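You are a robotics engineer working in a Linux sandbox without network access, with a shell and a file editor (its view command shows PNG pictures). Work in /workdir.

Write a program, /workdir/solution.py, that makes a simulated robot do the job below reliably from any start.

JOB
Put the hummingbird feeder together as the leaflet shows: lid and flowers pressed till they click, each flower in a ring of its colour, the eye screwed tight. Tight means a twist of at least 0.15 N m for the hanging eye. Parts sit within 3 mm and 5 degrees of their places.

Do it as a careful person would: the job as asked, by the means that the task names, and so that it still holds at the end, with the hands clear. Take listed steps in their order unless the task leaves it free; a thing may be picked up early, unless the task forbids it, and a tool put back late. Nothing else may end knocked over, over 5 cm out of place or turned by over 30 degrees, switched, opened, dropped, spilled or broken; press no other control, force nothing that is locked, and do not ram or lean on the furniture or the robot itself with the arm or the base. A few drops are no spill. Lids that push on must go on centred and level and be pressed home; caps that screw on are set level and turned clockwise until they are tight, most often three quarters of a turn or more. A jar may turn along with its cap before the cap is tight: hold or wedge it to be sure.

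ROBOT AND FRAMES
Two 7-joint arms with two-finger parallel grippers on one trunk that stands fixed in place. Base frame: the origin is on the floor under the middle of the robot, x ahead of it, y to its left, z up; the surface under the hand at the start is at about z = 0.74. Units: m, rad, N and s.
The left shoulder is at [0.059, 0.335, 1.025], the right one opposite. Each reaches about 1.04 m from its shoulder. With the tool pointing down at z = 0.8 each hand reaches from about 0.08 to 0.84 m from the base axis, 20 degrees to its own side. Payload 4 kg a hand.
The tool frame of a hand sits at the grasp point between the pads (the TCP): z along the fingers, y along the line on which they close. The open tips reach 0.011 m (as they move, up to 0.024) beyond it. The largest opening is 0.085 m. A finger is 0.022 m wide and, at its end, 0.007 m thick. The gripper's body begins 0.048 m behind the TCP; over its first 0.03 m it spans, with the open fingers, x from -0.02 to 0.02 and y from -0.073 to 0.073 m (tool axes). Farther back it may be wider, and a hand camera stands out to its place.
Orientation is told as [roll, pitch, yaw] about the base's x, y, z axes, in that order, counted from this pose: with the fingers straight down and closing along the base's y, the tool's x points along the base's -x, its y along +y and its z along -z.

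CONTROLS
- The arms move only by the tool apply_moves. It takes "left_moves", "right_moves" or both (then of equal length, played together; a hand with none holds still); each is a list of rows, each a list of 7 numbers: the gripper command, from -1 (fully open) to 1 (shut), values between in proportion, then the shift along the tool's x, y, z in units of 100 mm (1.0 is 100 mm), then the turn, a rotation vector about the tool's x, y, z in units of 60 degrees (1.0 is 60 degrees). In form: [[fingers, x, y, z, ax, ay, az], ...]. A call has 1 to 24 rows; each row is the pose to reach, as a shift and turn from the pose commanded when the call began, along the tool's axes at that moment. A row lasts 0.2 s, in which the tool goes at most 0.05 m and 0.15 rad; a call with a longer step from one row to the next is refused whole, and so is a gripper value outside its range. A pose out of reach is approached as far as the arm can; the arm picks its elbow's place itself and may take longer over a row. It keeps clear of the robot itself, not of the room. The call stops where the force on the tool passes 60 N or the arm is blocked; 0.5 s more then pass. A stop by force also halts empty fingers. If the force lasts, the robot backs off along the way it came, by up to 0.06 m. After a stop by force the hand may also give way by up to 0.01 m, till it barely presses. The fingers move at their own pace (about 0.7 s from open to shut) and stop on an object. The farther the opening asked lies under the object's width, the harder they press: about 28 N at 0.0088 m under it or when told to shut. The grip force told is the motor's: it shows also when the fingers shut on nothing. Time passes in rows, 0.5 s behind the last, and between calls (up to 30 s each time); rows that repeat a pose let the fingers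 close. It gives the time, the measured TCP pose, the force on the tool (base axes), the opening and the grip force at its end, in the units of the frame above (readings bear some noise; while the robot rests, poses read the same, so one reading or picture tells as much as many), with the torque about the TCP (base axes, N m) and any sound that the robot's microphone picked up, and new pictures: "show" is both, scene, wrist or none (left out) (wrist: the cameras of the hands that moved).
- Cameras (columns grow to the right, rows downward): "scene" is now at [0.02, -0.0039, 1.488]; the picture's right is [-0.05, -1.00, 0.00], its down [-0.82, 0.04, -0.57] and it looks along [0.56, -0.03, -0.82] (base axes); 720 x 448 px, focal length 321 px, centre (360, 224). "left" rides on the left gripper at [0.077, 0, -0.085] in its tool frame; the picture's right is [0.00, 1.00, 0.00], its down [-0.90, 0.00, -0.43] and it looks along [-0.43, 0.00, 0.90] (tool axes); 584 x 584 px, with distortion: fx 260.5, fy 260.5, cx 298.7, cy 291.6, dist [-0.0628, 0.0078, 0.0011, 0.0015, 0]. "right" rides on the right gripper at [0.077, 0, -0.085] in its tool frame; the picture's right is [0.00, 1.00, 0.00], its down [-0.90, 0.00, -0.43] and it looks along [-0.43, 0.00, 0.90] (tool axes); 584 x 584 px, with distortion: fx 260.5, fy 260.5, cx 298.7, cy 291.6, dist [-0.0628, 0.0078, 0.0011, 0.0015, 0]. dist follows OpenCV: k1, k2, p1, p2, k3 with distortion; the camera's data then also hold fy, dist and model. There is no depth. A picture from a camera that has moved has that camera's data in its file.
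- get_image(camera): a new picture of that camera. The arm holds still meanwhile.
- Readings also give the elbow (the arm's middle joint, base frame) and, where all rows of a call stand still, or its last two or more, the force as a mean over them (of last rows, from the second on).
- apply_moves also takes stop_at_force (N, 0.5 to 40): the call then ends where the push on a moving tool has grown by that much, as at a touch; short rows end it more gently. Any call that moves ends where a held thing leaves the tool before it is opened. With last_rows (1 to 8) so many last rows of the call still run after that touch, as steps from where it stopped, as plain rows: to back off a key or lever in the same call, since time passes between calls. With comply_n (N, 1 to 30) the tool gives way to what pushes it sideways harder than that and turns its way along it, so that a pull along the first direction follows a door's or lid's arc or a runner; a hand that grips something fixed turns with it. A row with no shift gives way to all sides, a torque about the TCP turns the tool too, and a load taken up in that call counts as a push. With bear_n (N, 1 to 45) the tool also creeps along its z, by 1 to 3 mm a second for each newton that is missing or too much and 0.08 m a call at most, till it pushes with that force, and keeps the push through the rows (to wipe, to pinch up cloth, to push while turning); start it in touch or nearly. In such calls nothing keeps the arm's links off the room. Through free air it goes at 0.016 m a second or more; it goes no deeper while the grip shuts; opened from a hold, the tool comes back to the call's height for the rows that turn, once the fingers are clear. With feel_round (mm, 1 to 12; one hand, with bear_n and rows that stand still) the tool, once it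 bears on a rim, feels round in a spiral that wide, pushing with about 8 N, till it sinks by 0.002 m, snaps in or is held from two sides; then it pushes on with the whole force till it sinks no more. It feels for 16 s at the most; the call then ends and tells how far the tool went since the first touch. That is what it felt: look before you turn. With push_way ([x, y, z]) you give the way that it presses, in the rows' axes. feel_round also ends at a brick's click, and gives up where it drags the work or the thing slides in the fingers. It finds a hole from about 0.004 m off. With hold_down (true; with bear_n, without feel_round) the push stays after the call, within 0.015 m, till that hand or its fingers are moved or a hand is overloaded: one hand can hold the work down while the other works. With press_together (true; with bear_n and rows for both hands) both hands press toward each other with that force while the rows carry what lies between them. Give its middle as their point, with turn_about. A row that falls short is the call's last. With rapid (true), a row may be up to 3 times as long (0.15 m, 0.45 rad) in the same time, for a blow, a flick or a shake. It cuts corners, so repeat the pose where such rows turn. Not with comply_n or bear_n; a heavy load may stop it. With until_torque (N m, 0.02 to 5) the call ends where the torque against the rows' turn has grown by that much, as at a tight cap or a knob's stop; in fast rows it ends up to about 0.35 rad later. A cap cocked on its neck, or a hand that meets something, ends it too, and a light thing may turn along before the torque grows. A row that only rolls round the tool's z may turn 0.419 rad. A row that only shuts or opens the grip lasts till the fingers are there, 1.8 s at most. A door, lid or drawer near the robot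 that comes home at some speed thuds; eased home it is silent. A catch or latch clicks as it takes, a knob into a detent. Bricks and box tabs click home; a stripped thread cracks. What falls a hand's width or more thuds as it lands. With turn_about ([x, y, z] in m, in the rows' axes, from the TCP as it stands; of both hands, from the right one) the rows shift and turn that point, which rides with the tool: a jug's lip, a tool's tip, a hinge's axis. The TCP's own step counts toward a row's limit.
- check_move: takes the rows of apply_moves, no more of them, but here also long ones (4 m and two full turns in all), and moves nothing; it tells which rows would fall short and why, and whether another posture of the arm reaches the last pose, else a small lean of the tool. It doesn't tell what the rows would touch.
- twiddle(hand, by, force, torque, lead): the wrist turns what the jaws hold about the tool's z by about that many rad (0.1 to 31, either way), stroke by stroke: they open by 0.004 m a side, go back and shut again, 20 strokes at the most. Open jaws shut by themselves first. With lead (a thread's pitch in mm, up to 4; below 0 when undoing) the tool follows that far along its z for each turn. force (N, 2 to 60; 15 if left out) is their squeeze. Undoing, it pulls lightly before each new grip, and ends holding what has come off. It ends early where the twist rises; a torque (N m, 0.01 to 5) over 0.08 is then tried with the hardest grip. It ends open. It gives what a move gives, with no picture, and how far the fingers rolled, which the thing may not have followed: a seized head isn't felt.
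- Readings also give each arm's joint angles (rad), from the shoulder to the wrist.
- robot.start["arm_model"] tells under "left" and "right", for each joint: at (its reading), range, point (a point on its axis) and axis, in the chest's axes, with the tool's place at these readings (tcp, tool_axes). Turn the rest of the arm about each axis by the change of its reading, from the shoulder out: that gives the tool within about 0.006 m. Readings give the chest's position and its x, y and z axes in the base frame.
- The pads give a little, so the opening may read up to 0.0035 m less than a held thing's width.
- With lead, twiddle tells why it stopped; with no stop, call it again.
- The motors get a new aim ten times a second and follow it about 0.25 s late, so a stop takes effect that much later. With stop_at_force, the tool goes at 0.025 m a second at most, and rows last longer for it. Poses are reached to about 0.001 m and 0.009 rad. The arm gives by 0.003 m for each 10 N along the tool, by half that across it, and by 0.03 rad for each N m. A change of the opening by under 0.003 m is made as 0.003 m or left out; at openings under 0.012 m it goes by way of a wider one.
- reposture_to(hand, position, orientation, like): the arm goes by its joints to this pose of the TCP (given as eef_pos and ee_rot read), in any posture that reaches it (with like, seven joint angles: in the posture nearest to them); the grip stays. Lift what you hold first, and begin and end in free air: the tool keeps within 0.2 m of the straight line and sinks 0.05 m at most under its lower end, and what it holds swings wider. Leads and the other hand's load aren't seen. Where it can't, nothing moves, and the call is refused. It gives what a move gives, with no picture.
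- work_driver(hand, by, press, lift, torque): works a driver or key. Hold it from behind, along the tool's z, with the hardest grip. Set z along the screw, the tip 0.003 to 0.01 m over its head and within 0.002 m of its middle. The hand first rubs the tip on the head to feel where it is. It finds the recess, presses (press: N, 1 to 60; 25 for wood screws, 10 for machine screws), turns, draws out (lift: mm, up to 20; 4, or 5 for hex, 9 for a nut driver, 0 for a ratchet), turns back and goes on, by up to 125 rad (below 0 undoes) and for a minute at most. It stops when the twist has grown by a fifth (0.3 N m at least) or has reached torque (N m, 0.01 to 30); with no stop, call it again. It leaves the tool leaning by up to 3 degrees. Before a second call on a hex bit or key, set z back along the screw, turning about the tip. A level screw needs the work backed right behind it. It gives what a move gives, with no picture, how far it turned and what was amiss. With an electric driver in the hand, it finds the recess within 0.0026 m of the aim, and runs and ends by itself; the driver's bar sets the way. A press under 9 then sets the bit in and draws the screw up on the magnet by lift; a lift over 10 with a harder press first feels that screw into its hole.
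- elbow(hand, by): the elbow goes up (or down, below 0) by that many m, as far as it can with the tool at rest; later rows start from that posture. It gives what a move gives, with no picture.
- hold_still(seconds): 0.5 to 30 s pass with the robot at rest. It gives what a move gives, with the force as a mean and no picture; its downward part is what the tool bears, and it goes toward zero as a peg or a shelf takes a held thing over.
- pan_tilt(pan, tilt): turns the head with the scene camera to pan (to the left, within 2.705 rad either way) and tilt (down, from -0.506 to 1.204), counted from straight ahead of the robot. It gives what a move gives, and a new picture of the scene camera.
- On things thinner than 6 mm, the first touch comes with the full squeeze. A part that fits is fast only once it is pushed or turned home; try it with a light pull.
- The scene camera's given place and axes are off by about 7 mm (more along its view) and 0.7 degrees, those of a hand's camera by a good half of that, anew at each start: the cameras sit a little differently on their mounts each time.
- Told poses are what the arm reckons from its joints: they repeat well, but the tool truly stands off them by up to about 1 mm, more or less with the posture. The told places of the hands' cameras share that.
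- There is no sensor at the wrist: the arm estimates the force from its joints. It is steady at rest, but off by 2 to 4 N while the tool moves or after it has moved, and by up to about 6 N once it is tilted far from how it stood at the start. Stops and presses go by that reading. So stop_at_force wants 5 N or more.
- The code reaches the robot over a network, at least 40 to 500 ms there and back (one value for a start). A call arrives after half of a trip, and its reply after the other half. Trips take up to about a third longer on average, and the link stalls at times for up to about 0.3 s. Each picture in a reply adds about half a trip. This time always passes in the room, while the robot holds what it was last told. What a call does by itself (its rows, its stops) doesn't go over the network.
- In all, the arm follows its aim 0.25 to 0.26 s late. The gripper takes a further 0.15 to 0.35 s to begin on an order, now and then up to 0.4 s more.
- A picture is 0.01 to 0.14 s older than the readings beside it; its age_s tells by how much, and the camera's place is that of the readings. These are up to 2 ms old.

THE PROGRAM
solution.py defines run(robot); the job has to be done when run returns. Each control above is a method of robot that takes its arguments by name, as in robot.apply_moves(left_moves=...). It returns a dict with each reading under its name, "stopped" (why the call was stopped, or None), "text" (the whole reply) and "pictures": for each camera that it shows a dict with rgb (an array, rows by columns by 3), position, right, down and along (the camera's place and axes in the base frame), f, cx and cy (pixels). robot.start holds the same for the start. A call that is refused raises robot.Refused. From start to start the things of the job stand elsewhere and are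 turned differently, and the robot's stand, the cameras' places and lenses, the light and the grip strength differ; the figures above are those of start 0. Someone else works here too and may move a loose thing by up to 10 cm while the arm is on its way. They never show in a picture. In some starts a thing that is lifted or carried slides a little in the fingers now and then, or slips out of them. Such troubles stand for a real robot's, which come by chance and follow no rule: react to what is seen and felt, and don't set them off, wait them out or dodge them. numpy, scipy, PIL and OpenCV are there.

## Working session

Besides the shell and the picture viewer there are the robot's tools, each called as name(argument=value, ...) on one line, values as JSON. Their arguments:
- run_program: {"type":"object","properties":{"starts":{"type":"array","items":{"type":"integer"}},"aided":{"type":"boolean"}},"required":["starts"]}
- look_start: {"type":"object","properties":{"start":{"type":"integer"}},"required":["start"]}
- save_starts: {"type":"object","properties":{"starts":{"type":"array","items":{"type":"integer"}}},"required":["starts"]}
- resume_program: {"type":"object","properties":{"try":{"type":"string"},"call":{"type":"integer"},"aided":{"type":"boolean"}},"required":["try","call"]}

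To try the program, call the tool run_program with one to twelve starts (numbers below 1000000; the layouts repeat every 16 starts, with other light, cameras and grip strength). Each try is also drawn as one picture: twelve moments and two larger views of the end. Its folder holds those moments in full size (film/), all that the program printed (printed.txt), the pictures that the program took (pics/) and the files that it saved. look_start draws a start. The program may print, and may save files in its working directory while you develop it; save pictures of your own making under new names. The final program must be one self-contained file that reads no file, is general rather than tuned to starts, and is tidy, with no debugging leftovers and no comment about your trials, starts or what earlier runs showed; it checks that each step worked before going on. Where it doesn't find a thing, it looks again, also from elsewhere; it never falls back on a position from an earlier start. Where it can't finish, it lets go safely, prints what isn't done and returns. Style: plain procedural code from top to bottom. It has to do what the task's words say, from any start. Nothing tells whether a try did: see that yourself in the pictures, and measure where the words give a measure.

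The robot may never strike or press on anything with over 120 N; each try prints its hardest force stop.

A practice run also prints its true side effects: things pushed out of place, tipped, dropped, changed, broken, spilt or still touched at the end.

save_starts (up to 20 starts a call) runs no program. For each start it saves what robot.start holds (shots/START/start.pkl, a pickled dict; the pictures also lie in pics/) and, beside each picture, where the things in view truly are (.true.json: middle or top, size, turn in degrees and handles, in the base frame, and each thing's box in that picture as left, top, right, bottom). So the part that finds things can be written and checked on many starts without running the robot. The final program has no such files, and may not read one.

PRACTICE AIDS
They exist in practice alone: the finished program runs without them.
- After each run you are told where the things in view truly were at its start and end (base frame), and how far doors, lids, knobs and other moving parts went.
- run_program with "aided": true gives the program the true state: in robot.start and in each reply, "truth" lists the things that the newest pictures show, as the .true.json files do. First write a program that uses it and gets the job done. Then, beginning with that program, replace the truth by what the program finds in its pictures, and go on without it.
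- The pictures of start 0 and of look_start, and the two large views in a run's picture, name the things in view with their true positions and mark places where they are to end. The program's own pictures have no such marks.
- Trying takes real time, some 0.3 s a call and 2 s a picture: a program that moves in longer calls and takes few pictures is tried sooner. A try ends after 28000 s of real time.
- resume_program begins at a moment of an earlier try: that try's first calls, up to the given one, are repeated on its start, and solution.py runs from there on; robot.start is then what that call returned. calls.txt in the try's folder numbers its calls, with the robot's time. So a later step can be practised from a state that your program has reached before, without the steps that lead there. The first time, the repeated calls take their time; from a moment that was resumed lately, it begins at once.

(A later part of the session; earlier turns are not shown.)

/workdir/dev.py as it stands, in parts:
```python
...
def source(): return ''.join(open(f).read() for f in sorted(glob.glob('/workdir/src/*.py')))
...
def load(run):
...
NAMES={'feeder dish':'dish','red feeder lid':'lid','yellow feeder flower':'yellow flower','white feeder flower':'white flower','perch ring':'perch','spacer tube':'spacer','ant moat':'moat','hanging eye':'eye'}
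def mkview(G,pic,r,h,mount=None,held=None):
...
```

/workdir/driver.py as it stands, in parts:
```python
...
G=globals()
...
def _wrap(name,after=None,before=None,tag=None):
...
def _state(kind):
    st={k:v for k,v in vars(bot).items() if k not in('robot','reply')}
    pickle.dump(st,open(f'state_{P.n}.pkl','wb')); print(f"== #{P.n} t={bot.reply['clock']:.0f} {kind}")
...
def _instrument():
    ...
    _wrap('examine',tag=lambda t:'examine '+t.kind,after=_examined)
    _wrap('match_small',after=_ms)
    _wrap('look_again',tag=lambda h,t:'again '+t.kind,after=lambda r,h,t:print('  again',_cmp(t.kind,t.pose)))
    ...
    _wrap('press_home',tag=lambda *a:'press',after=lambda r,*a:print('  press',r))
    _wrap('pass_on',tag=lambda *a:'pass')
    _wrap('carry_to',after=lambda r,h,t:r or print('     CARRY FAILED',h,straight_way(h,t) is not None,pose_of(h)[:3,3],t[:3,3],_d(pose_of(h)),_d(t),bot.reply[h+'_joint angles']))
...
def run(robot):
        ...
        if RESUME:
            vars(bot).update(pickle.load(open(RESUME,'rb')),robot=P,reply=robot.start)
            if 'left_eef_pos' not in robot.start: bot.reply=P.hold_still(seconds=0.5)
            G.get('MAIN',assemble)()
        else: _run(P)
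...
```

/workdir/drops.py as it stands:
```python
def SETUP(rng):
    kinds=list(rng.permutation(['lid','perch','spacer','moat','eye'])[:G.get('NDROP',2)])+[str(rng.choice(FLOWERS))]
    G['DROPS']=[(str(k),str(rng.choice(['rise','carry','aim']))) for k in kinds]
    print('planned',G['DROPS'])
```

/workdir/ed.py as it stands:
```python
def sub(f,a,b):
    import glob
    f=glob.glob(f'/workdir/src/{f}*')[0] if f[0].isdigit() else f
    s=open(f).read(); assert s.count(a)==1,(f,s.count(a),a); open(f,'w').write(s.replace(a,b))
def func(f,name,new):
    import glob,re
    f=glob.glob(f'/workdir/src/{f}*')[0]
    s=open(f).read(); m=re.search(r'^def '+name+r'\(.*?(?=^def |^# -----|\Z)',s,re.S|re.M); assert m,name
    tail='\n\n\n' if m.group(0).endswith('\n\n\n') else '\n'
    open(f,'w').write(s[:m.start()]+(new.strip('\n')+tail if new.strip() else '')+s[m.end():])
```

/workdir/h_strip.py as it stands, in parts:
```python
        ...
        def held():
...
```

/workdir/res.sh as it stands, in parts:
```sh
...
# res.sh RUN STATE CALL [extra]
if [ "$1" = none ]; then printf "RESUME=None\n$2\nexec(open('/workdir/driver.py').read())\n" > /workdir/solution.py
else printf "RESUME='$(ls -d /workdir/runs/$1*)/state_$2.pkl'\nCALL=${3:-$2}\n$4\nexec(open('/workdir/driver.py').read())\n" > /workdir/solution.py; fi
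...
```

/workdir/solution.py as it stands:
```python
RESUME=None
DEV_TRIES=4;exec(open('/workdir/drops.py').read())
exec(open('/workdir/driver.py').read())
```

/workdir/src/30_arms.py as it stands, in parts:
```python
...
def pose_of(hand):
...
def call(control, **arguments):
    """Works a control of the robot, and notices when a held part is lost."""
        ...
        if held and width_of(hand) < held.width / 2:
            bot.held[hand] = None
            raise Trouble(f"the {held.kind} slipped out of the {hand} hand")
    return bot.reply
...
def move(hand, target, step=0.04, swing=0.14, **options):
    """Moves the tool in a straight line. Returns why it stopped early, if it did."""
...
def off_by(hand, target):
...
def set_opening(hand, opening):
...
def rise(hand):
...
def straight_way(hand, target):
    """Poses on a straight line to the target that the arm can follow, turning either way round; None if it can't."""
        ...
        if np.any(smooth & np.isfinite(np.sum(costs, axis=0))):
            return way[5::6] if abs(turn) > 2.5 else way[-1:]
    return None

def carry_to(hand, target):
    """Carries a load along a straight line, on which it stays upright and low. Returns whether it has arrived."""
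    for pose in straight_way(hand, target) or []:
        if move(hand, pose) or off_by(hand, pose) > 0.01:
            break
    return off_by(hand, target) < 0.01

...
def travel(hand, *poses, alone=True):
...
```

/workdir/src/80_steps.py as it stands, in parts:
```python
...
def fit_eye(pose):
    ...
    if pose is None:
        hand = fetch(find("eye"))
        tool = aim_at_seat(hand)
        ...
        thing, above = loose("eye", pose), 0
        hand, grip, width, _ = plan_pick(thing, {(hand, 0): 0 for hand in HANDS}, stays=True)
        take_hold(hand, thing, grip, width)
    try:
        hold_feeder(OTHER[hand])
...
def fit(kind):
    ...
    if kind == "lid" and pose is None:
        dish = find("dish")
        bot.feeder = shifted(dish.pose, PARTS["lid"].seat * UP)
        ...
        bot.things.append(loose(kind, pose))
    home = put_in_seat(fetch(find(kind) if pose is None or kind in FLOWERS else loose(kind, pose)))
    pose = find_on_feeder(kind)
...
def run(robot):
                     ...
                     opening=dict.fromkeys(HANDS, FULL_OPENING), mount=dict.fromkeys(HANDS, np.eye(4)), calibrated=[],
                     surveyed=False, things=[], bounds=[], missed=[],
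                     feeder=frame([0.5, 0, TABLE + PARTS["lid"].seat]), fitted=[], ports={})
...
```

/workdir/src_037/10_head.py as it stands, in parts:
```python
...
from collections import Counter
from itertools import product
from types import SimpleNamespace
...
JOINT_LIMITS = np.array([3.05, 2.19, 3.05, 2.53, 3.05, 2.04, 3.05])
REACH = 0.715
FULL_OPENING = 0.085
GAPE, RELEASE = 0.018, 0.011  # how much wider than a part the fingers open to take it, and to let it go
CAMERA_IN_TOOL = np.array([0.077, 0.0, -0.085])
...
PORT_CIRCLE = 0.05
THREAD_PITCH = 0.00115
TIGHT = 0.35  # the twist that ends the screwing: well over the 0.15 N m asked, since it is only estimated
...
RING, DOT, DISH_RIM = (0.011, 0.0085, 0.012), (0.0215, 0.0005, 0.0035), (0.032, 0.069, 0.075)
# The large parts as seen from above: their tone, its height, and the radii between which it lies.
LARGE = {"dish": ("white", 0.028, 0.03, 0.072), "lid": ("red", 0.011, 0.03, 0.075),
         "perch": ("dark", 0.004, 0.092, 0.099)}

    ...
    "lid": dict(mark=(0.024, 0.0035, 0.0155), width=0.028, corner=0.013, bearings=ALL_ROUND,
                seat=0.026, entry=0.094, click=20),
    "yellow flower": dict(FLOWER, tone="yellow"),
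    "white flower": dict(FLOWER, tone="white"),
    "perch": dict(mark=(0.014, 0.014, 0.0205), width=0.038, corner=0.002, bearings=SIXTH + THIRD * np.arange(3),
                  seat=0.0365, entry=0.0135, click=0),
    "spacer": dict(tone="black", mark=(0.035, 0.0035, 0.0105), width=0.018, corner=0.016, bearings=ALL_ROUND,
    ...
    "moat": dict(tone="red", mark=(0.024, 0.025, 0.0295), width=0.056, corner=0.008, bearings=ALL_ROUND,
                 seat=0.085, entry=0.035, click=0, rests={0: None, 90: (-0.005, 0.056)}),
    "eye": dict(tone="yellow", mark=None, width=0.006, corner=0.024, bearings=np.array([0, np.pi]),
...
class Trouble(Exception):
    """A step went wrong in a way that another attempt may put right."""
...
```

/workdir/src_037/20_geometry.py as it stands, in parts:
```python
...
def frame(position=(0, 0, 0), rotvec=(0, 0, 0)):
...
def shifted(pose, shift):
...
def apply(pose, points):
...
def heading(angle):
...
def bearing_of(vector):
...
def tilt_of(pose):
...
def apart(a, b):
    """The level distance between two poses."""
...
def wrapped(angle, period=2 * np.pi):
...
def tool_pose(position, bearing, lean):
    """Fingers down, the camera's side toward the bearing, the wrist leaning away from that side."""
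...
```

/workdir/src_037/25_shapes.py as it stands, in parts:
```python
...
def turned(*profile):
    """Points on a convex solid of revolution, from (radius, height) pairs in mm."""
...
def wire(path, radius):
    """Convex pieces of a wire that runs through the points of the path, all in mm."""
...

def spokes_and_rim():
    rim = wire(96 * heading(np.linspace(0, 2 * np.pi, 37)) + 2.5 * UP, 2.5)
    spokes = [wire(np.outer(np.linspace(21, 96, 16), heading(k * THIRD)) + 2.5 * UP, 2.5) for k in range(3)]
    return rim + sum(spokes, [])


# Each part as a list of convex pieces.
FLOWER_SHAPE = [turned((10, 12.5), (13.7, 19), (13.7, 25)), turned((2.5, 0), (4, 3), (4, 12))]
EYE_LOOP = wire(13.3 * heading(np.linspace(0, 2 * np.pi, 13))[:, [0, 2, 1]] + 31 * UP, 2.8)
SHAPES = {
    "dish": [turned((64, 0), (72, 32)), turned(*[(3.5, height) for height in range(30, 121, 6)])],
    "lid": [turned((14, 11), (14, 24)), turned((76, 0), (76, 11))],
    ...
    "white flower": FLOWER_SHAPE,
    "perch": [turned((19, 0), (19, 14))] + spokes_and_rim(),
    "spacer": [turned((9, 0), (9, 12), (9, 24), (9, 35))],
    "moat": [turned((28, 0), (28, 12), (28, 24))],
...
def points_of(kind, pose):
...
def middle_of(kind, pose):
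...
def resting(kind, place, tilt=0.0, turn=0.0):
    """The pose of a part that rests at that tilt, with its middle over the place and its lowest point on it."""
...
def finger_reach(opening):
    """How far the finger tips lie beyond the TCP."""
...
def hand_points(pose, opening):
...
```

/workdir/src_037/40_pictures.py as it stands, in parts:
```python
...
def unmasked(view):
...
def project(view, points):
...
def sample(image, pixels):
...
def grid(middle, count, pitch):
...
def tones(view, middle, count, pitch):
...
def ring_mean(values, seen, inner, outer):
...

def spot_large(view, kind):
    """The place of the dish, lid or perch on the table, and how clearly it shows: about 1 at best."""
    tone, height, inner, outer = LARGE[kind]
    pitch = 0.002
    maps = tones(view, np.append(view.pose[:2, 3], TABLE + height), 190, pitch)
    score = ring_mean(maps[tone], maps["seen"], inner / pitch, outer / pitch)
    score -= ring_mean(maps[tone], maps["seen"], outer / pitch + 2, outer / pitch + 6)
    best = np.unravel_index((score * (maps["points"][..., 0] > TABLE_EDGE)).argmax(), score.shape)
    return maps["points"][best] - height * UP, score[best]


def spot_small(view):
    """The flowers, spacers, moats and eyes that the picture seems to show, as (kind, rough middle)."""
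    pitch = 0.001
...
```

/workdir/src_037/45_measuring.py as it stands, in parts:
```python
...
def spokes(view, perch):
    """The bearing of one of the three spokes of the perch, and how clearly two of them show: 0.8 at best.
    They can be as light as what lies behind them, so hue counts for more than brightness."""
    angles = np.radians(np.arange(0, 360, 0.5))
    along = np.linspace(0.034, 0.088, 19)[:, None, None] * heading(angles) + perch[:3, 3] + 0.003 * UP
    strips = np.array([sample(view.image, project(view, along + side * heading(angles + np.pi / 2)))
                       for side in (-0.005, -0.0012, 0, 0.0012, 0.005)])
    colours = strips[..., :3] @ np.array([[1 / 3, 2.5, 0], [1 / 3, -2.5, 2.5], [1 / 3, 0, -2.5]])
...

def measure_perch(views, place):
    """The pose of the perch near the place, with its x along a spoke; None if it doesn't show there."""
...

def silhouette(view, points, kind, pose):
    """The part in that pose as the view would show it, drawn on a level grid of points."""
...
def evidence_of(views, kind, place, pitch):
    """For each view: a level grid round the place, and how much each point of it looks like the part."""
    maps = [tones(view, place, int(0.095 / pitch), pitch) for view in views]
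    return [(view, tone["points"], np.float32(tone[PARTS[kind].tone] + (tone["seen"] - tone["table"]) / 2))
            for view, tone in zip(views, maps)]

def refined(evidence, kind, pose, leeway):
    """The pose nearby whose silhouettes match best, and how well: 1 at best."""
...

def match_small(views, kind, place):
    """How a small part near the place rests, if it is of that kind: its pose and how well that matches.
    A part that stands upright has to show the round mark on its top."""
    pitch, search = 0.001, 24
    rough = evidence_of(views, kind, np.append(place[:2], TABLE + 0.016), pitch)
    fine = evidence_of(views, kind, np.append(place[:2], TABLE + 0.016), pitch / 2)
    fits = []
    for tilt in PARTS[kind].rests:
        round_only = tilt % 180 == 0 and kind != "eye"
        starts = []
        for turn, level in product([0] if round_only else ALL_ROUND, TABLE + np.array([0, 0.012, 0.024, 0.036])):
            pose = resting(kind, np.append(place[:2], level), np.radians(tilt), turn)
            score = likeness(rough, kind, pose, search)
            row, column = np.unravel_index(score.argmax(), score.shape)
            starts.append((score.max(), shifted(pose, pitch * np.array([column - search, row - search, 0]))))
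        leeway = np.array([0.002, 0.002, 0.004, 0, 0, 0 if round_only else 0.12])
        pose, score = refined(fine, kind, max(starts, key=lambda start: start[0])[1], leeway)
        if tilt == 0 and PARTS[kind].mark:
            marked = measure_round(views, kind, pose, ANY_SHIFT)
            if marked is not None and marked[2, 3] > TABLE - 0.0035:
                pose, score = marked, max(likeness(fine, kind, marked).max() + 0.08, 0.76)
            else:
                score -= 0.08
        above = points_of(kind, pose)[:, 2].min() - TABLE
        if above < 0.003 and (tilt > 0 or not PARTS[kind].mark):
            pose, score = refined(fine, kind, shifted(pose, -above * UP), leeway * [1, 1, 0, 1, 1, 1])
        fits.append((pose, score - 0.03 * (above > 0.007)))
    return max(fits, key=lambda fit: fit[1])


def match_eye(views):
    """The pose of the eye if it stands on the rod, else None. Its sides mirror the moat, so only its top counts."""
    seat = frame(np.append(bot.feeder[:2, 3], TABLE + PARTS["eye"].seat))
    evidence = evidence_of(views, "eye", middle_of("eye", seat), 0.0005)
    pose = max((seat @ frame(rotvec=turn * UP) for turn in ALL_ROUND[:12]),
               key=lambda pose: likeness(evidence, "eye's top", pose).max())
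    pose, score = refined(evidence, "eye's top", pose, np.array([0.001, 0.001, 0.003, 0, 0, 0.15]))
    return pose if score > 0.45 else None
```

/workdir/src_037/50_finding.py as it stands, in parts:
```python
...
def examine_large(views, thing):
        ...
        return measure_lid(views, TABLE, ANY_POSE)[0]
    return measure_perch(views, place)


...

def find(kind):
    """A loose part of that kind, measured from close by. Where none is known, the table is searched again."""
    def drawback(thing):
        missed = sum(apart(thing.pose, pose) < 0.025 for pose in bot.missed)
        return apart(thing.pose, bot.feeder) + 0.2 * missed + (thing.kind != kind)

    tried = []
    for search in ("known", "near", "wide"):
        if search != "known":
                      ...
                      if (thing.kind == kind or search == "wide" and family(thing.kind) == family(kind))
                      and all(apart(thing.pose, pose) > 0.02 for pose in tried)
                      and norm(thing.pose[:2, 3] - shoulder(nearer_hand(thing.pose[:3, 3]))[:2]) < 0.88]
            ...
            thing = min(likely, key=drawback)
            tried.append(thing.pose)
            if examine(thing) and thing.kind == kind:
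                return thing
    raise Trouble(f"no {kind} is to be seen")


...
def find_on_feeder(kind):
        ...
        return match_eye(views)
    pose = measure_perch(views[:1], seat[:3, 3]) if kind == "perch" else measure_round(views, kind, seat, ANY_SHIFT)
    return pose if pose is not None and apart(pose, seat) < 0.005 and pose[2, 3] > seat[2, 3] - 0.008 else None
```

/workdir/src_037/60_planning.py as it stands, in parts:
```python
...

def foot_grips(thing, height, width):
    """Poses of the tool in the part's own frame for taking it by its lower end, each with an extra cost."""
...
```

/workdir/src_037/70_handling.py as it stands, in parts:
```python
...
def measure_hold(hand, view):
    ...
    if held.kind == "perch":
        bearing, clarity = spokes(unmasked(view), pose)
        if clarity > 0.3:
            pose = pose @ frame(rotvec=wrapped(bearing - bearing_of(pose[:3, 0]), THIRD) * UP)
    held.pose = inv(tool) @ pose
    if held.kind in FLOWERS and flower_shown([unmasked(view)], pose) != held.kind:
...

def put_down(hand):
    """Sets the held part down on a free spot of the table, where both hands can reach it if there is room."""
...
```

```bash
cd /workdir && python3 - <<'E'
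from ed import *
# --- head
sub('10','''rests={0: None, 90: (-0.005, 0.056)}),''','''rests={0: None, 90: (-0.005, 0.056), 180: (0.005, 0.056)}),''')
sub('10','''    "perch": dict(mark=(0.014, 0.014, 0.0205), width=0.038, corner=0.002, bearings=SIXTH + THIRD * np.arange(3),
                  seat=0.0365, entry=0.0135, click=0),''','''    "perch": dict(tone="dark", mark=(0.014, 0.014, 0.0205), width=0.038, corner=0.002,
                  bearings=SIXTH + THIRD * np.arange(3), seat=0.0365, entry=0.0135, click=0),''')
sub('10','''REACH = 0.715
''','''REACH = 0.715
LOWEST_ELBOW = 1.2  # well above anything that stands beside the table
''')
sub('10','''# The large parts as seen from above: their tone, its height, and the radii between which it lies.
LARGE = {"dish": ("white", 0.028, 0.03, 0.072), "lid": ("red", 0.011, 0.03, 0.075),
         "perch": ("dark", 0.004, 0.092, 0.099)}''','''# The large parts as seen from above: their tone, the heights at which it may be, and the radii between which it lies.
LARGE = {"dish": ("white", [0.028], 0.03, 0.072), "lid": ("red", [0.011], 0.03, 0.075),
         "perch": ("dark", [0.004, 0.022, 0.042], 0.092, 0.099)}''')
# --- shapes
sub('25','''def spokes_and_rim():
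    rim = wire(96 * heading(np.linspace(0, 2 * np.pi, 37)) + 2.5 * UP, 2.5)
    spokes = [wire(np.outer(np.linspace(21, 96, 16), heading(k * THIRD)) + 2.5 * UP, 2.5) for k in range(3)]
    return rim + sum(spokes, [])


''','')
sub('25','''SHAPES = {
''','''PERCH_RIM = wire(96 * heading(np.linspace(0, 2 * np.pi, 37)) + 2.5 * UP, 2.5)
PERCH_SPOKES = [wire(np.outer(np.linspace(21, 96, 16), heading(k * THIRD)) + 2.5 * UP, 2.5) for k in range(3)]
SHAPES = {
''')
sub('25','''    "perch": [turned((19, 0), (19, 14))] + spokes_and_rim(),
''','''    "perch": sum(PERCH_SPOKES, [turned((19, 0), (19, 14))] + PERCH_RIM),
    "perch's rim": PERCH_RIM,
''')
# --- arms
sub('30','''            return way[5::6] if abs(turn) > 2.5 else way[-1:]
''','''            return way[2::3] if norm(tipping) > 0.7 else way[5::6] if abs(turn) > 1.2 else way[-1:]
''')
sub('30','''    """Carries a load along a straight line, on which it stays upright and low. Returns whether it has arrived."""
    for pose in straight_way(hand, target) or []:
        if move(hand, pose) or off_by(hand, pose) > 0.01:
            break
''','''    """Carries a load along a straight line, on which it stays upright and low. The elbow tends to sink as the wrist
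    turns, and is raised again. Returns whether the tool has arrived."""
    for pose in straight_way(hand, target) or []:
        if move(hand, pose) or off_by(hand, pose) > 0.01:
            break
        if bot.reply[hand + "_elbow"][2] < LOWEST_ELBOW:
            call("elbow", hand=hand, by=LOWEST_ELBOW + 0.1 - bot.reply[hand + "_elbow"][2])
''')
sub('30','''            bot.held[hand] = None
            raise Trouble(f"the {held.kind} slipped''','''            bot.held[hand], bot.last_place = None, pose_of(hand)
            raise Trouble(f"the {held.kind} slipped''')
# --- pictures
func('40','spot_large','''
def spot_large(view, kind):
    """The place of the dish, lid or perch over the table, and how clearly it shows: about 1 at best."""
    tone, heights, inner, outer = LARGE[kind]
    pitch, found = 0.002, []
    for height in heights:
        maps = tones(view, np.append(view.pose[:2, 3], TABLE + height), 190, pitch)
        score = ring_mean(maps[tone], maps["seen"], inner / pitch, outer / pitch)
        score -= ring_mean(maps[tone], maps["seen"], outer / pitch + 2, outer / pitch + 6)
        best = np.unravel_index((score * (maps["points"][..., 0] > TABLE_EDGE)).argmax(), score.shape)
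        found.append((maps["points"][best] - height * UP, score[best]))
    return max(found, key=lambda spot: spot[1])
''')
# --- measuring
sub('45','''    along = np.linspace(0.034, 0.088, 19)[:, None, None] * heading(angles) + perch[:3, 3] + 0.003 * UP
    strips = np.array([sample(view.image, project(view, along + side * heading(angles + np.pi / 2)))
''','''    along = np.linspace(0.034, 0.088, 19)[:, None, None] * heading(angles) + 0.003 * UP
    strips = np.array([sample(view.image, project(view, apply(perch, along + side * heading(angles + np.pi / 2))))
''')
sub('45','''    """The bearing of one of the three spokes of the perch, and how clearly two of them show: 0.8 at best.
''','''    """The turn that brings the perch's x onto a spoke, and how clearly two of the three show: 0.8 at best.
''')
func('45','measure_perch','''
def measure_perch(views, rough):
    """The pose of the perch near the rough one, with its x along a spoke; None if it doesn't show there."""
    pose = measure_round(views, "perch", rough, ANY_SHIFT)
    if pose is None:
        return None
    turn, clarity = spokes(views[0], pose)
    return pose @ frame(rotvec=turn * UP) if clarity > 0.3 else None
''')
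sub('45','''def silhouette(view''','''def shows_well(view, moat):
    """Whether the moat in that place has its open side up: its tube is then lighter than the well round it."""
    circles = middle_of("moat", moat) + 0.012 * UP + np.array([0.0062, 0.017])[:, None, None] * heading(ALL_ROUND)
    tube, well = np.median(sample(view.image, project(view, circles))[..., 0], axis=1)
    return tube - well > 0.12


def shows_dot(view, flower):
    """Whether a dark dot lies where a flower in that pose has one."""
    patch = sample(view.image, project(view, grid(apply(flower, DOT[0] * UP), 7, 0.0005)))[..., 1]
    return np.percentile(patch, 75) - patch.min() > 0.8


def silhouette(view''')
sub('45','''    maps = [tones(view, place, int(0.095 / pitch), pitch) for view in views]
''','''    maps = [tones(view, place, int((0.2 if kind in LARGE else 0.095) / pitch), pitch) for view in views]
''')
sub('45','''def refined(evidence''','''def best_of(evidence, kind, poses):
    """Of several poses, the one that matches best when it is shifted by up to 24 pixels, as shifted."""
    search, pitch = 24, np.diff(evidence[0][1][0, :2, 0])
    scores = np.array([likeness(evidence, kind, pose, search) for pose in poses])
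    index, row, column = np.unravel_index(scores.argmax(), scores.shape)
    return shifted(poses[index], pitch * np.array([column - search, row - search, 0]))


def refined(evidence''')
func('45','match_small','''
def match_small(views, kind, place):
    """How a small part near the place rests, if it is of that kind: its pose and how well that matches.
    Its top has to show what belongs there: a round mark, a flower's dot, the moat's well or its underside."""
    rough, fine = (evidence_of(views, kind, np.append(place[:2], TABLE + 0.016), pitch) for pitch in (0.001, 0.0005))
    fits = []
    for tilt in PARTS[kind].rests:
        round_only = tilt % 180 == 0 and kind != "eye"
        poses = [resting(kind, np.append(place[:2], TABLE + height), np.radians(tilt), turn)
                 for turn, height in product([0] if round_only else ALL_ROUND, (0, 0.012, 0.024, 0.036))]
        leeway = np.array([0.002, 0.002, 0.004, 0, 0, 0 if round_only else 0.12])
        pose, score = refined(fine, kind, best_of(rough, kind, poses), leeway)
        if tilt == 0 and PARTS[kind].mark:
            marked = measure_round(views, kind, pose, ANY_SHIFT)
            if marked is not None and marked[2, 3] > TABLE - 0.0035:
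                pose, score = marked, max(likeness(fine, kind, marked).max() + 0.08, 0.76)
            else:
                score -= 0.08
        above = points_of(kind, pose)[:, 2].min() - TABLE
        if above < 0.003 and (tilt > 0 or not PARTS[kind].mark):
            pose, score = refined(fine, kind, shifted(pose, -above * UP), leeway * [1, 1, 0, 1, 1, 1])
        if kind in FLOWERS and 0 < tilt < 90 and not shows_dot(views[0], pose):
            score -= 0.08
        if kind == "moat" and round_only and shows_well(views[0], pose) != (tilt == 0):
            score -= 0.3
        fits.append((pose, score - 0.03 * (above > 0.007)))
    return max(fits, key=lambda fit: fit[1])


def match_leaning(views, place):
    """The rough pose of the perch near the place, if it leans on something or lies on top of it."""
    evidence = evidence_of(views, "perch", np.append(place[:2], TABLE + 0.025), 0.002)
    poses = [resting("perch's rim", np.append(place[:2], TABLE + height), tilt, turn)
             for (height, tilt), turn in product(((0, 0.12), (0, 0.25), (0, 0.38), (0.03, 0.1)), ALL_ROUND[::2])]
    leeway = np.array([0.003, 0.003, 0.006, 0.06, 0.06, 0])
    return refined(evidence, "perch's rim", best_of(evidence, "perch's rim", poses), leeway)[0]
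''')
# --- finding
sub('50','''    return measure_perch(views, place)
''','''    pose = measure_perch(views, frame(place)) if clarity > 0.45 else None
    return pose if pose is not None and pose[2, 3] < TABLE + 0.004 else measure_perch(views, match_leaning(views, place))
''')
sub('50','''measure_perch(views[:1], seat[:3, 3])''','''measure_perch(views[:1], seat)''')
sub('70','''        bearing, clarity = spokes(unmasked(view), pose)
        if clarity > 0.3:
            pose = pose @ frame(rotvec=wrapped(bearing - bearing_of(pose[:3, 0]), THIRD) * UP)
''','''        turn, clarity = spokes(unmasked(view), pose)
        if clarity > 0.3:
            pose = pose @ frame(rotvec=wrapped(turn, THIRD) * UP)
''')
E
cat > t_lean.py <<'E'
from dev import *
import sys
exec(source())
for run_ in sys.argv[1:]:
    L=load(run_); V=lambda e:mkview(globals(),e['pic'],e['r'],e['h'],e.get('mount'))
    for i,e in enumerate(L):
        T=[t for t in e['truth'] or [] if NAMES.get(t['name'])=='perch']
        if not T: continue
        t=T[0]
        if e['tag']=='survey' and t['tilt']>3:
            p,c=spot_large(V(e),'perch'); print(run_,i,'survey',round(c,2),(1000*(p-t['centre'])[:2]).round())
        if e['tag']=='examine perch' and L[i-1]['tag']==e['tag'] and L[i-1]['n']==e['n']-2:
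            views=V(e),V(L[i-1]); p,c=spot_large(views[0],'perch'); t0=time.time()
            r=match_leaning(views,p); m=measure_perch(views,r)
            print(run_,i,round(c,2),(1000*(p-t['centre'])[:2]).round(),t['tilt'],'rough',(1000*(apply(r,.007*UP)-t['centre'])).round(),np.degrees(tilt_of(r)).round(1),'fine',m is not None and (1000*(apply(m,.007*UP)-t['centre'])).round(1),round(time.time()-t0,1))
E
python3 t_lean.py 038_start4 038_start5 038_start1 038_start3 | awk '!/survey/ || NR<30'
```

```text
038_start4 140 0.78 [2. 1.] 0 rough [ 2.  0. -3.] 2.2 fine [ 0.4 -0.8  1.8] 0.6
038_start4 143 survey 0.45 [7. 3.]
038_start4 144 survey 0.31 [ 83. -16.]
038_start4 145 survey 0.34 [ 82. -40.]
038_start4 146 survey 0.2 [163. 135.]
038_start4 147 survey 0.37 [16. 30.]
038_start4 148 survey 0.37 [15.  3.]
038_start4 152 0.6 [ 8. -3.] 15 rough [-1. -2. -1.] 15.5 fine [-0.9 -0.9  2.1] 0.5
038_start4 153 survey 0.44 [7. 2.]
038_start4 154 survey 0.33 [ 83. -16.]
038_start4 155 survey 0.35 [ 83. -41.]
038_start4 156 survey 0.19 [165. 134.]
038_start4 157 survey 0.32 [15. 30.]
038_start4 158 survey 0.38 [14.  3.]
038_start4 162 0.54 [ 8. -3.] 15 rough [-1. -2. -1.] 15.6 fine [-1.1 -1.   2.5] 0.5
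038_start4 163 survey 0.47 [6. 2.]
038_start4 164 survey 0.32 [ 83. -15.]
038_start4 165 survey 0.36 [ 82. -41.]
038_start4 166 survey 0.19 [165. 134.]
038_start4 167 survey 0.33 [17. 33.]
038_start4 168 survey 0.35 [ 7. -5.]
038_start4 172 0.58 [ 8. -4.] 15 rough [-1. -1. -1.] 16.6 fine [-0.8 -1.2  1.9] 0.6
038_start5 106 0.72 [-1. -2.] 0 rough [ 1. -0. -4.] 2.5 fine [-0.4 -1.2  0.8] 0.7
038_start5 109 survey 0.42 [4. 4.]
038_start5 110 survey 0.3 [ 296. -488.]
038_start5 111 survey 0.29 [72. 42.]
038_start5 112 survey 0.16 [124.  37.]
038_start5 113 survey 0.38 [86. 28.]
038_start5 114 survey 0.43 [8. 6.]
038_start5 118 0.62 [8. 7.] 15 rough [-0. -0. -0.] 16.6 fine [  0.3   0.5 -11.7] 0.5
038_start5 128 0.63 [8. 6.] 15 rough [-1. -0. -1.] 16.0 fine [  0.2   0.5 -11.9] 0.5
038_start5 138 0.65 [8. 6.] 15 rough [-0. -0. -2.] 16.0 fine [  0.6   0.4 -12.3] 0.6
038_start1 97 0.73 [-0. -1.] 0 rough [ 0.  2. -4.] 0.9 fine [0.4 0.1 1.5] 0.5
038_start1 110 0.54 [ 1. -8.] 13 rough [ 1. -1. -4.] 14.3 fine [ 1.3 -1.6  1.2] 0.6
038_start3 113 0.66 [ 1. -0.] 0 rough [ 2.  2. -3.] 2.8 fine [-0.   0.5 -0.1] 0.5
```

```bash
cd /workdir && python3 - <<'E'
from ed import *
func('45','match_leaning','')
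func('45','measure_perch','''
def measure_perch(view, rough):
    """The pose of the perch near the rough one, with its x along a spoke; None if it doesn't show there."""
    pose = measure_round([view], "perch", rough, ANY_SHIFT * [1, 1, 0, 0, 0, 0])
    if pose is None:
        return None
    turn, clarity = spokes(view, pose)
    return pose @ frame(rotvec=turn * UP) if clarity > 0.3 else None
''')
sub('45','''def match_eye(views):''','''def match_perch(views, place):
    """The rough pose of the perch near the place, from its rim. It may lie flat, lean on something or lie on top."""
    evidence = evidence_of(views, "perch", np.append(place[:2], TABLE + 0.025), 0.002)
    poses = [resting("perch's rim", np.append(place[:2], TABLE + height), tilt, turn)
             for (height, tilt), turn in product(((0, 0.03), (0, 0.2), (0, 0.35), (0.03, 0.1)), ALL_ROUND[::2])]
    pose, _ = refined(evidence, "perch's rim", best_of(evidence, "perch's rim", poses),
                      np.array([0.003, 0.003, 0.006, 0.06, 0.06, 0]))
    return frame(np.append(pose[:2, 3], TABLE)) if pose[2, 3] < TABLE + 0.004 else pose


def match_eye(views):''')
sub('50','''    pose = measure_perch(views, frame(place)) if clarity > 0.45 else None
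    return pose if pose is not None and pose[2, 3] < TABLE + 0.004 else measure_perch(views, match_leaning(views, place))
''','''    return measure_perch(views[0], match_perch(views, place))
''')
sub('50','''measure_perch(views[:1], seat)''','''measure_perch(views[0], seat)''')
sub('/workdir/t_lean.py',"r=match_leaning(views,p); m=measure_perch(views,r)","r=match_perch(views,p); m=measure_perch(views[0],r)")
sub('/workdir/t_lean.py',"and t['tilt']>3:","and t['tilt']>300:")
sub('/workdir/t_lean.py',",round(time.time()-t0,1))",",m is not None and round(wrapped(np.degrees(bearing_of(m[:3,0]))-t['yaw']-30,120),1))")
E
python3 t_lean.py $(ls runs | grep "^03[378]")
```

```text
033_start0 73 0.76 [ 1. -0.] 0 rough [ 1. -0.  1.] 0.0 fine [-0.  0.  1.] 0.3
033_start10 75 0.69 [-0.  0.] 0 rough [ 1. -0.  1.] 0.0 fine [-0.6 -0.2  1. ] 0.3
033_start11 71 0.71 [-0. -1.] 0 rough [0. 1. 1.] 0.0 fine [-0.5 -0.7  1. ] -0.2
033_start11 82 0.73 [ 1. -1.] 0 rough [1. 0. 1.] 0.0 fine [ 0.2 -0.6  1. ] 0.4
033_start12 78 0.75 [ 3. -1.] 0 rough [1. 0. 1.] 0.0 fine [ 1.2 -0.3  1. ] 0.3
033_start13 67 0.76 [-0. -0.] 0 rough [0. 0. 1.] 0.0 fine [-0.5 -0.2  1. ] -0.3
033_start13 79 0.74 [1. 0.] 0 rough [ 3. -1.  1.] 0.0 fine [ 1.7 -1.5  1. ] -0.1
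033_start14 93 0.8 [-2. -1.] 0 rough [-1.  1.  1.] 0.0 fine [-1. -0.  1.] 0.0
033_start15 97 0.71 [1. 0.] 0 rough [1. 1. 1.] 0.0 fine [ 0.6 -0.2  1. ] -0.3
033_start3 77 0.69 [1. 1.] 0 rough [0. 1. 1.] 0.0 fine [-0.   0.8  1. ] 0.6
033_start4 67 0.75 [ 1. -0.] 0 rough [2. 0. 1.] 0.0 fine [ 0.7 -0.1  1. ] -0.4
033_start7 73 0.83 [2. 1.] 0 rough [0. 2. 1.] 0.0 fine [0.5 1.1 1. ] 0.4
033_start8 78 0.63 [-0.  0.] 0 rough [1. 1. 1.] 0.0 fine [-0.3  0.2  1. ] -0.3
033_start9 95 0.74 [-0.  0.] 0 rough [1. 1. 1.] 0.0 fine [0.5 0.1 1. ] -0.4
037_start200 74 0.65 [2. 1.] 0 rough [2. 1. 1.] 0.0 fine [1.  0.6 1. ] -0.4
037_start205 74 0.78 [ 1. -1.] 0 rough [1. 1. 1.] 0.0 fine [ 0.3 -0.2  1. ] -0.3
037_start206 85 0.75 [ 0. -0.] 0 rough [1. 0. 1.] 0.0 fine [ 0.7 -0.5  1. ] 0.1
037_start211 74 0.56 [ 2. -1.] 0 rough [1. 0. 1.] 0.0 fine [ 0.4 -0.9  1. ] 0.2
037_start212 99 0.83 [-0. -0.] 0 rough [ 1. -1.  1.] 0.0 fine [ 0.6 -0.   1. ] -0.1
037_start213 85 0.79 [-1. -0.] 0 rough [ 2. -1.  1.] 0.0 fine [0.2 0.2 1. ] 0.2
037_start214 85 0.69 [ 1. -0.] 0 rough [1. 0. 1.] 0.0 fine [-0.2 -0.6  1. ] -0.1
037_start215 74 0.7 [2. 0.] 0 rough [2. 1. 1.] 0.0 fine [1.  0.1 1. ] -0.2
037_start216 74 0.66 [ 0. -0.] 0 rough [2. 1. 1.] 0.0 fine [0.5 0.8 1. ] -0.4
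037_start217 100 0.54 [3. 1.] 0 rough [2. 1. 1.] 0.0 fine [0.9 0.  1. ] -0.2
037_start218 85 0.74 [-1. -1.] 0 rough [1. 0. 1.] 0.0 fine [-0.4 -0.3  1. ] 0.3
037_start219 74 0.72 [1. 1.] 0 rough [1. 1. 1.] 0.0 fine [-0.2  0.6  1. ] -0.3
038_start1 97 0.73 [-0. -1.] 0 rough [1. 1. 1.] 0.0 fine [0.4 0.2 1. ] -0.2
038_start1 110 0.54 [ 1. -8.] 13 rough [ 2. -1. -4.] 15.3 fine [ 0.9 -1.5 -3.6] -0.6
038_start11 108 0.7 [ 1. -0.] 0 rough [ 1. -1.  1.] 0.0 fine [-0.4 -0.8  1. ] -0.3
038_start2 107 0.82 [-0.  0.] 0 rough [0. 0. 1.] 0.0 fine [-0.4 -0.6  1. ] -0.3
038_start3 113 0.66 [ 1. -0.] 0 rough [1. 2. 1.] 0.0 fine [0.4 0.7 1. ] 0.6
038_start4 140 0.78 [2. 1.] 0 rough [ 1. -1.  1.] 0.0 fine [ 0.8 -0.4  1. ] -0.2
038_start4 152 0.6 [ 8. -3.] 15 rough [-2. -2. -1.] 16.0 fine [-0.8 -0.9 -1.1] -1.7
038_start4 162 0.54 [ 8. -3.] 15 rough [-3. -0. -1.] 16.8 fine [-0.8 -1.3 -1.3] -1.7
038_start4 172 0.58 [ 8. -4.] 15 rough [-2. -2. -1.] 16.7 fine [-0.7 -1.1 -1.2] -1.6
038_start5 106 0.72 [-1. -2.] 0 rough [ 1. -1.  1.] 0.0 fine [-0.2 -0.8  1. ] 0.1
038_start5 118 0.62 [8. 7.] 15 rough [-1. -1. -2.] 16.8 fine [ 0.1  0.9 -2. ] -0.1
038_start5 128 0.63 [8. 6.] 15 rough [-1.  0. -2.] 16.6 fine [ 0.2  0.8 -1.5] -0.4
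038_start5 138 0.65 [8. 6.] 15 rough [-0. -0. -2.] 16.7 fine [ 0.3  0.8 -1.8] -0.6
038_start6 100 0.82 [-0. -0.] 0 rough [-0. -0.  1.] 0.0 fine [-0.5 -0.3  1. ] 0.1
038_start7 86 0.76 [-0.  1.] 0 rough [0. 2. 1.] 0.0 fine [0.4 1.  1. ] 0.4
038_start8 86 0.68 [ 0. -1.] 0 rough [1. 1. 1.] 0.0 fine [-0.2  0.2  1. ] -0.3
038_start9 87 0.77 [ 1. -1.] 0 rough [1. 1. 1.] 0.0 fine [0.6 0.2 1. ] -0.4
```

```bash
cd /workdir && python3 - <<'E'
from ed import *
func('60','plan_pick','''
def easiest_grip(thing, options, width, stays=False):
    """Of the options, each an extra cost, a hand and a grip, the hand and the grip that are easiest; None if all are
    out of reach. A part that stays is in its seat already, and is only taken to be turned."""
    around, itself = obstacles(but=thing), points_of(thing.kind, thing.pose)
    costs = [cost + strain(hand, way_to(thing.kind if stays else None, thing.pose @ grip), width + GAPE, around, itself,
                           floor=itself[:, 2].min()) for cost, hand, grip in options]
    return options[np.argmin(costs)][1:] if np.isfinite(min(costs)) else None


def top_grips(thing, onward):
    """The options for taking a part by its upper end, given what each hand and lean cost later on."""
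    grips = [(cost, hand, grip_pose(thing.kind, bearing, lean))
             for (hand, lean), cost in onward.items() for bearing in PARTS[thing.kind].bearings]
    return [(cost + 10 * abs((thing.pose @ grip)[2, 1]), hand, grip) for cost, hand, grip in grips]
''')
func('60','foot_grips','''
def cross_grips(thing, height, width, onward):
    """The options for taking a part that doesn't stand upright from above, at that height on its axis,
    given what each hand costs later on."""
    point, axis = apply(thing.pose, height * UP), thing.pose[:3, 2]
    lowest, options = points_of(thing.kind, thing.pose)[:, 2].min(), []
    for bearing, lean, roll in product(ALL_ROUND if axis[2] < -0.9 else [bearing_of(-axis), bearing_of(axis)],
                                       (0, 0.3, -0.3), (0, 0.25, -0.25)):
        tool = frame(rotvec=roll * heading(bearing)) @ tool_pose(np.zeros(3), bearing, lean)
        tool = shifted(tool, point - apply(tool, (finger_reach(width) - 0.007) * UP))
        short = max(lowest + 0.0025 - hand_points(tool, width + GAPE)[:, 2].min(), 0)
        extra = 3 * abs(lean) + 8 * abs(roll) + 40 * (tool[:2, 0] @ axis[:2] > 0.4)
        options += [(extra + cost, hand, inv(thing.pose) @ shifted(tool, short * UP)) for hand, cost in onward.items()]
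    return options
''')
func('70','fetch','''
def pick_up(thing, options, width, tilt=0.0):
    """Picks a part up with the easiest of the options. Returns the hand that has it; None if it is out of reach."""
    choice = easiest_grip(thing, options, width)
    if choice is None:
        return None
    hand, grip = choice
    take_hold(hand, thing, grip, width, tilt)
    go(hand, shifted(pose_of(hand), 0.03 * UP), step=0.01)
    rise(hand)
    return hand


def fetch(thing):
    """Takes a part by its upper end, and returns the hand that has it. One that lies on its side or on its head is
    picked up by its foot and passed on. One that can't be reached so is only moved, to be taken from its new place."""
    part, onward, tilt = PARTS[thing.kind], seat_costs(thing.kind), tilt_of(thing.pose)
    by_foot = part.rests[min(part.rests, key=lambda rest: abs(np.radians(rest) - tilt))]
    if by_foot:
        passing = {hand: min(cost for (taker, _), cost in onward.items() if taker != hand) for hand in HANDS}
        giver = pick_up(thing, cross_grips(thing, *by_foot, passing), by_foot[1], tilt)
        if giver:
            pass_on(giver, *plan_pass(giver, onward))
            return OTHER[giver]
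    else:
        hand = pick_up(thing, top_grips(thing, onward), part.width)
        if hand:
            return hand
        if tilt > 0.5:
            pick_up(thing, cross_grips(thing, part.corner + 0.005, part.width, dict.fromkeys(HANDS, 0)), part.width, tilt)
    raise Trouble(f"the {thing.kind} is out of reach as it lay")
''')
sub('10','''seat=0.026, entry=0.094, click=20),''','''seat=0.026, entry=0.094, click=20, rests={0: None}),''')
sub('10','''entry=0.0135, click=0),''','''entry=0.0135, click=0, rests={0: None}),''')
sub('80','''        hand, grip, width, _ = plan_pick(thing, {(hand, 0): 0 for hand in HANDS}, stays=True)
        take_hold(hand, thing, grip, width)
''','''        choice = easiest_grip(thing, top_grips(thing, {(hand, 0): 0 for hand in HANDS}), PARTS["eye"].width, stays=True)
        if choice is None:
            raise Trouble("the eye is out of reach")
        hand, grip = choice
        take_hold(hand, thing, grip, PARTS["eye"].width)
''')
sub('70','''def put_down(hand):''','''def shift_feeder(bearing):
    """Takes the feeder by the tip of its rod, and sets it down a little farther along that bearing."""
    look_at_feeder()
    tip, opening, around = np.append(bot.feeder[:2, 3], ROD_TOP - 0.008), 0.007 + GAPE, obstacles()
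    options = [(hand, way_to(None, tips_on(tip, turn, 0, 0.007))) for hand, turn in product(HANDS, ALL_ROUND)]
    hand, way = min(options, key=lambda option: strain(*option, opening, around))
    travel(hand, *way)
    set_opening(hand, opening)
    go(hand, shifted(way[1], 0.02 * UP), tolerance=0.0006)
    if descend(hand, way[1]) > 0.003:
        raise Trouble(f"the {hand} hand met something beside the rod")
    shut_on(hand, "dish", inv(way[1]) @ shifted(bot.feeder, -PARTS["lid"].seat * UP), 0.007)
    bot.held[hand], step = None, ROOM * heading(bearing)
    for shift in (0.004 * UP, 0.004 * UP + step):
        move(hand, shifted(way[1], shift), step=0.005, stop_at_force=10)
    descend(hand, shifted(pose_of(hand), -0.004 * UP), 5)
    let_go(hand)
    rise(hand)
    bot.feeder = shifted(bot.feeder, step)


def put_down(hand):''')
sub('10','''THREAD_PITCH =''','''ROOM = 0.045  # how far the feeder is moved away from a part that it hems in
THREAD_PITCH =''')
# finding
sub('50','''    if pose is None:
        forget(thing)
    else:
        above = points_of(thing.kind, pose)[:, 2].min() - TABLE
        amid_table = tones(views[0], middle_of(thing.kind, pose), 45, 0.001)["table"][20:71, 20:71].mean() > 0.35
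        on_table = above < (0.008 if amid_table else 0.0025)
''','''    if pose is None:
        forget(thing)
        if apart(thing.pose, bot.feeder) < 0.15:
            bot.last_place = thing.pose
    else:
        points = points_of(thing.kind, pose)
        above, pitch = points[:, 2].min() - TABLE, max(np.ptp(points[:, 0]), 0.027) / 50
        amid_table = tones(views[0], middle_of(thing.kind, pose), 45, pitch)["table"].mean() > 0.35
        on_table = above < (0.008 if amid_table else 0.0025)
''')
sub('50','''def find(kind):
    """A loose part of that kind, measured from close by. Where none is known, the table is searched again."""
    def drawback(thing):
        missed = sum(apart(thing.pose, pose) < 0.025 for pose in bot.missed)
        return apart(thing.pose, bot.feeder) + 0.2 * missed + (thing.kind != kind)

    tried = []
''','''def misses_at(thing):
    return sum(apart(thing.pose, pose) < 0.025 for pose in bot.missed)


def is_hemmed_in(thing):
    """Whether a part lies under the feeder's edge, or has proved to be too near it for the fingers."""
    points = points_of(thing.kind, thing.pose)
    radii = norm(points[points[:, 2] < LID_TOP - 0.012, :2] - bot.feeder[:2, 3], axis=1)
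    edge = LARGE["lid" if "perch" in to_do() else "perch"][3]
    return bool(bot.fitted) and radii.min(initial=1) < edge + 0.005 + 0.015 * misses_at(thing)


def find(kind):
    """A loose part of that kind, measured from close by. Where none is known, the table is searched again."""
    def drawback(thing):
        return apart(thing.pose, bot.feeder) + 0.2 * misses_at(thing) + (thing.kind != kind)

    examined = []
''')
sub('50','''for pose in tried)''','''for pose in examined)''')
sub('50','''            tried.append(thing.pose)''','''            examined.append(thing.pose)''')
sub('50','''    raise Trouble(f"no {kind} is to be seen")
''','''    return None
''')
sub('50','''the table is searched again."""
    def drawback''','''the table is searched again.
    None if there is none to be seen."""
    def drawback''')
sub('70','''def put_down(hand):''','''def find_free(kind):
    """A loose part of that kind with room round it. The feeder is moved away from one that it hems in. Where none
    is found, the feeder may hide it, and is moved a little to each side in turn, first away from its last place."""
    thing = find(kind)
    if thing is None:
        if bot.fitted:
            shift_feeder(bearing_of((bot.feeder - bot.last_place)[:3, 3]) + next(bot.sides))
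        raise Trouble(f"no {kind} is to be seen")
    if is_hemmed_in(thing):
        shift_feeder(bearing_of(bot.feeder[:3, 3] - middle_of(kind, thing.pose)))
        raise Trouble(f"the {kind} lay too near the feeder")
    return thing


def put_down(hand):''')
sub('80','''fetch(find("eye"))''','''fetch(find_free("eye"))''')
sub('80','''find("dish")''','''find_free("dish")''')
sub('80','''fetch(find(kind) if''','''fetch(find_free(kind) if''')
sub('80','''things=[], bounds=[], missed=[],''','''things=[], bounds=[], missed=[], last_place=np.eye(4),
                     sides=cycle(np.radians([0, 180, 90, 270])),''')
sub('10','from itertools import product','from itertools import cycle, product')
sub('/workdir/driver.py',"""            vars(bot).update(pickle.load""","""            vars(bot).update(last_place=np.eye(4),sides=cycle(np.radians([0, 180, 90, 270])))
            vars(bot).update(pickle.load""")
sub('/workdir/driver.py',"""if k not in('robot','reply')}""","""if k not in('robot','reply','sides')}""")
sub('/workdir/driver.py',"""            G.get('MAIN',assemble)()""","""            if 'LAST' in G: bot.last_place=frame(LAST)
            G.get('MAIN',assemble)()""")
sub('/workdir/driver.py',"""    _wrap('pass_on'""","""    _wrap('shift_feeder',tag=lambda *a:'shift',before=lambda b:print('  SHIFT',round(np.degrees(b))))
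    _wrap('pass_on'""")
E
grep -n "== #" runs/038_start{0,1,4,5,6,7,8}/log.txt | awk -F: '{print $1,$3}' | tr '\n' ';' | sed 's/runs.038_//g; s/.log.txt == //g' | fold -w 200
```

```text
start0#0 t=0 lid;start0#100 t=227 yellow flower;start0#154 t=349 yellow flower;start0#239 t=558 yellow flower;start0#248 t=580 yellow flower;start0#288 t=678 yellow flower;start0#328 t=776 yellow flow
er;start1#0 t=0 lid;start1#74 t=159 lid;start1#143 t=295 yellow flower;start1#218 t=439 yellow flower;start1#258 t=505 yellow flower;start1#299 t=586 white flower;start1#326 t=645 white flower;start1#
398 t=799 white flower;start1#443 t=884 white flower;start1#485 t=962 perch;start1#511 t=1006 perch;start1#583 t=1143 spacer;start1#619 t=1202 moat;start1#656 t=1263 eye;start1#676 t=1301 eye;start1#7
68 t=1510 eye;start1#858 t=1710 eye;start4#0 t=0 lid;start4#95 t=248 yellow flower;start4#147 t=364 yellow flower;start4#195 t=489 yellow flower;start4#269 t=668 yellow flower;start4#291 t=732 yellow 
flower;start4#361 t=906 yellow flower;start4#383 t=968 yellow flower;start4#433 t=1110 yellow flower;start4#516 t=1316 white flower;start4#558 t=1410 white flower;start4#596 t=1486 white flower;start4
#612 t=1523 white flower;start4#684 t=1701 perch;start4#706 t=1750 perch;start4#744 t=1842 perch;start4#782 t=1945 perch;start5#0 t=0 lid;start5#98 t=222 yellow flower;start5#158 t=349 yellow flower;s
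tart5#239 t=522 yellow flower;start5#336 t=758 yellow flower;start5#375 t=837 yellow flower;start5#423 t=947 white flower;start5#461 t=1027 white flower;start5#500 t=1100 white flower;start5#544 t=119
1 perch;start5#571 t=1259 perch;start5#606 t=1348 perch;start5#640 t=1431 perch;start6#0 t=0 lid;start6#84 t=183 lid;start6#151 t=336 yellow flower;start6#207 t=448 yellow flower;start6#301 t=655 yell
ow flower;start6#342 t=731 yellow flower;start6#381 t=812 white flower;start6#421 t=885 white flower;start6#460 t=959 white flower;start6#517 t=1074 perch;start6#558 t=1164 perch;start6#628 t=1315 spa
cer;start6#666 t=1386 moat;start6#688 t=1428 moat;start6#747 t=1546 moat;start6#818 t=1682 moat;start7#0 t=0 lid;start7#102 t=220 yellow flower;start7#162 t=344 yellow flower;start7#247 t=527 yellow f
lower;start7#290 t=616 yellow flower;start7#335 t=705 white flower;start7#371 t=768 white flower;start7#413 t=853 white flower;start7#451 t=918 perch;start7#491 t=998 spacer;start7#513 t=1037 spacer;s
tart7#600 t=1222 moat;start7#625 t=1272 moat;start7#693 t=1420 moat;start7#782 t=1628 moat;start8#0 t=0 lid;start8#96 t=210 yellow flower;start8#170 t=350 yellow flower;start8#215 t=434 yellow flower;
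start8#257 t=516 white flower;start8#281 t=565 white flower;start8#370 t=749 white flower;start8#410 t=828 white flower;start8#454 t=914 perch;start8#491 t=984 spacer;start8#521 t=1031 spacer;start8#6
17 t=1243 spacer;start8#713 t=1464 spacer;
```

```bash
cd /workdir && cat > cases.py <<'E'
# cases.py "common code" RUN:CALL[:code] ... -> a stub that picks the saved state by the clock at the resumed call
import sys,re
C={}
for a in sys.argv[2:]:
    run,call,*code=a.split(':',2)
    t=[float(l.split()[1]) for l in open(f'/workdir/runs/{run}/calls.txt') if l.split()[0]==call][0]
    C[t]=(f'/workdir/runs/{run}/state_{call}.pkl',int(call),code[0] if code else '')
open('/workdir/solution.py','w').write(f'''CASES={C!r}
def run(robot):
    G=globals(); t=min(CASES,key=lambda t:abs(t-robot.start.get('clock',-1)))
    G['RESUME'],G['CALL'],code=CASES[t]
    exec({sys.argv[1]!r},G); exec(code,G)
    exec(open('/workdir/driver.py').read(),G)
    G['run'](robot)
''')
print(list(C))
E
python3 cases.py "DEV_TRIES=4" "038_start0:239:UNTIL=3" "038_start1:676:LAST=[.664,-.071,.92]" "038_start4:706:UNTIL=8" "038_start7:625:UNTIL=10" "038_start8:521:LAST=[.427,-.021,.92];UNTIL=9"
```

```text
[558.4, 1300.6, 1749.6, 1272.4, 1031.2]
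```

resume_program(try="038_start0", call=239, aided=true)

```text
start 0: the program ran to its end; ended at 810 s after 106 calls; force stops 0; side effects: none; picture: runs/039_start0/film.png
truly, at the start (base frame, m): feeder dish middle [0.507, 0.003, 0.8], turned -112.0 degrees; perch ring middle [0.556, -0.292, 0.746], turned -13.0 degrees; spacer tube middle [0.72, 0.039, 0.757], turned -150.0 degrees; ant moat middle [0.758, -0.244, 0.752], turned 132.0 degrees; red feeder lid middle [0.423, 0.205, 0.752], turned -12.0 degrees; yellow feeder flower middle [0.707, -0.045, 0.752], turned -5.0 degrees; white feeder flower middle [0.62, 0.186, 0.752], turned -42.0 degrees; yellow feeder flower middle [0.652, -0.054, 0.752], turned 109.0 degrees; white feeder flower middle [0.57, 0.258, 0.752], turned 76.0 degrees; yellow feeder flower middle [0.659, 0.313, 0.752], turned 57.0 degrees; white feeder flower middle [0.742, -0.16, 0.752], turned -108.0 degrees; hanging eye middle [0.501, -0.127, 0.749], turned -176.0 degrees; flower rack middle [0.71, 0.17, 0.748], turned -90.0 degrees; thumb nut middle [0.6, -0.5, 0.747], turned -90.0 degrees; leaflet middle [0.929, -0.04, 0.873], turned -90.0 degrees
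truly, at the end (base frame, m): feeder dish middle [0.449, 0.034, 0.8], turned -110.0 degrees; perch ring middle [0.556, -0.292, 0.746], turned -13.0 degrees; spacer tube middle [0.72, 0.039, 0.757], turned -150.0 degrees; ant moat middle [0.758, -0.244, 0.752], turned 132.0 degrees; red feeder lid middle [0.449, 0.034, 0.778], turned 0.0 degrees; yellow feeder flower middle [0.424, -0.009, 0.777], turned 55.0 degrees; white feeder flower middle [0.62, 0.186, 0.752], turned -42.0 degrees; yellow feeder flower middle [0.424, 0.077, 0.777], turned 110.0 degrees; white feeder flower middle [0.57, 0.258, 0.752], turned 76.0 degrees; yellow feeder flower middle [0.659, 0.313, 0.752], turned 57.0 degrees; white feeder flower middle [0.742, -0.16, 0.752], turned -108.0 degrees; hanging eye middle [0.501, -0.127, 0.749], turned -176.0 degrees; flower rack middle [0.71, 0.17, 0.748], turned -90.0 degrees; lamp crown middle [0.5, -0.525, 0.776], turned -90.0 degrees
1 troubles;
```

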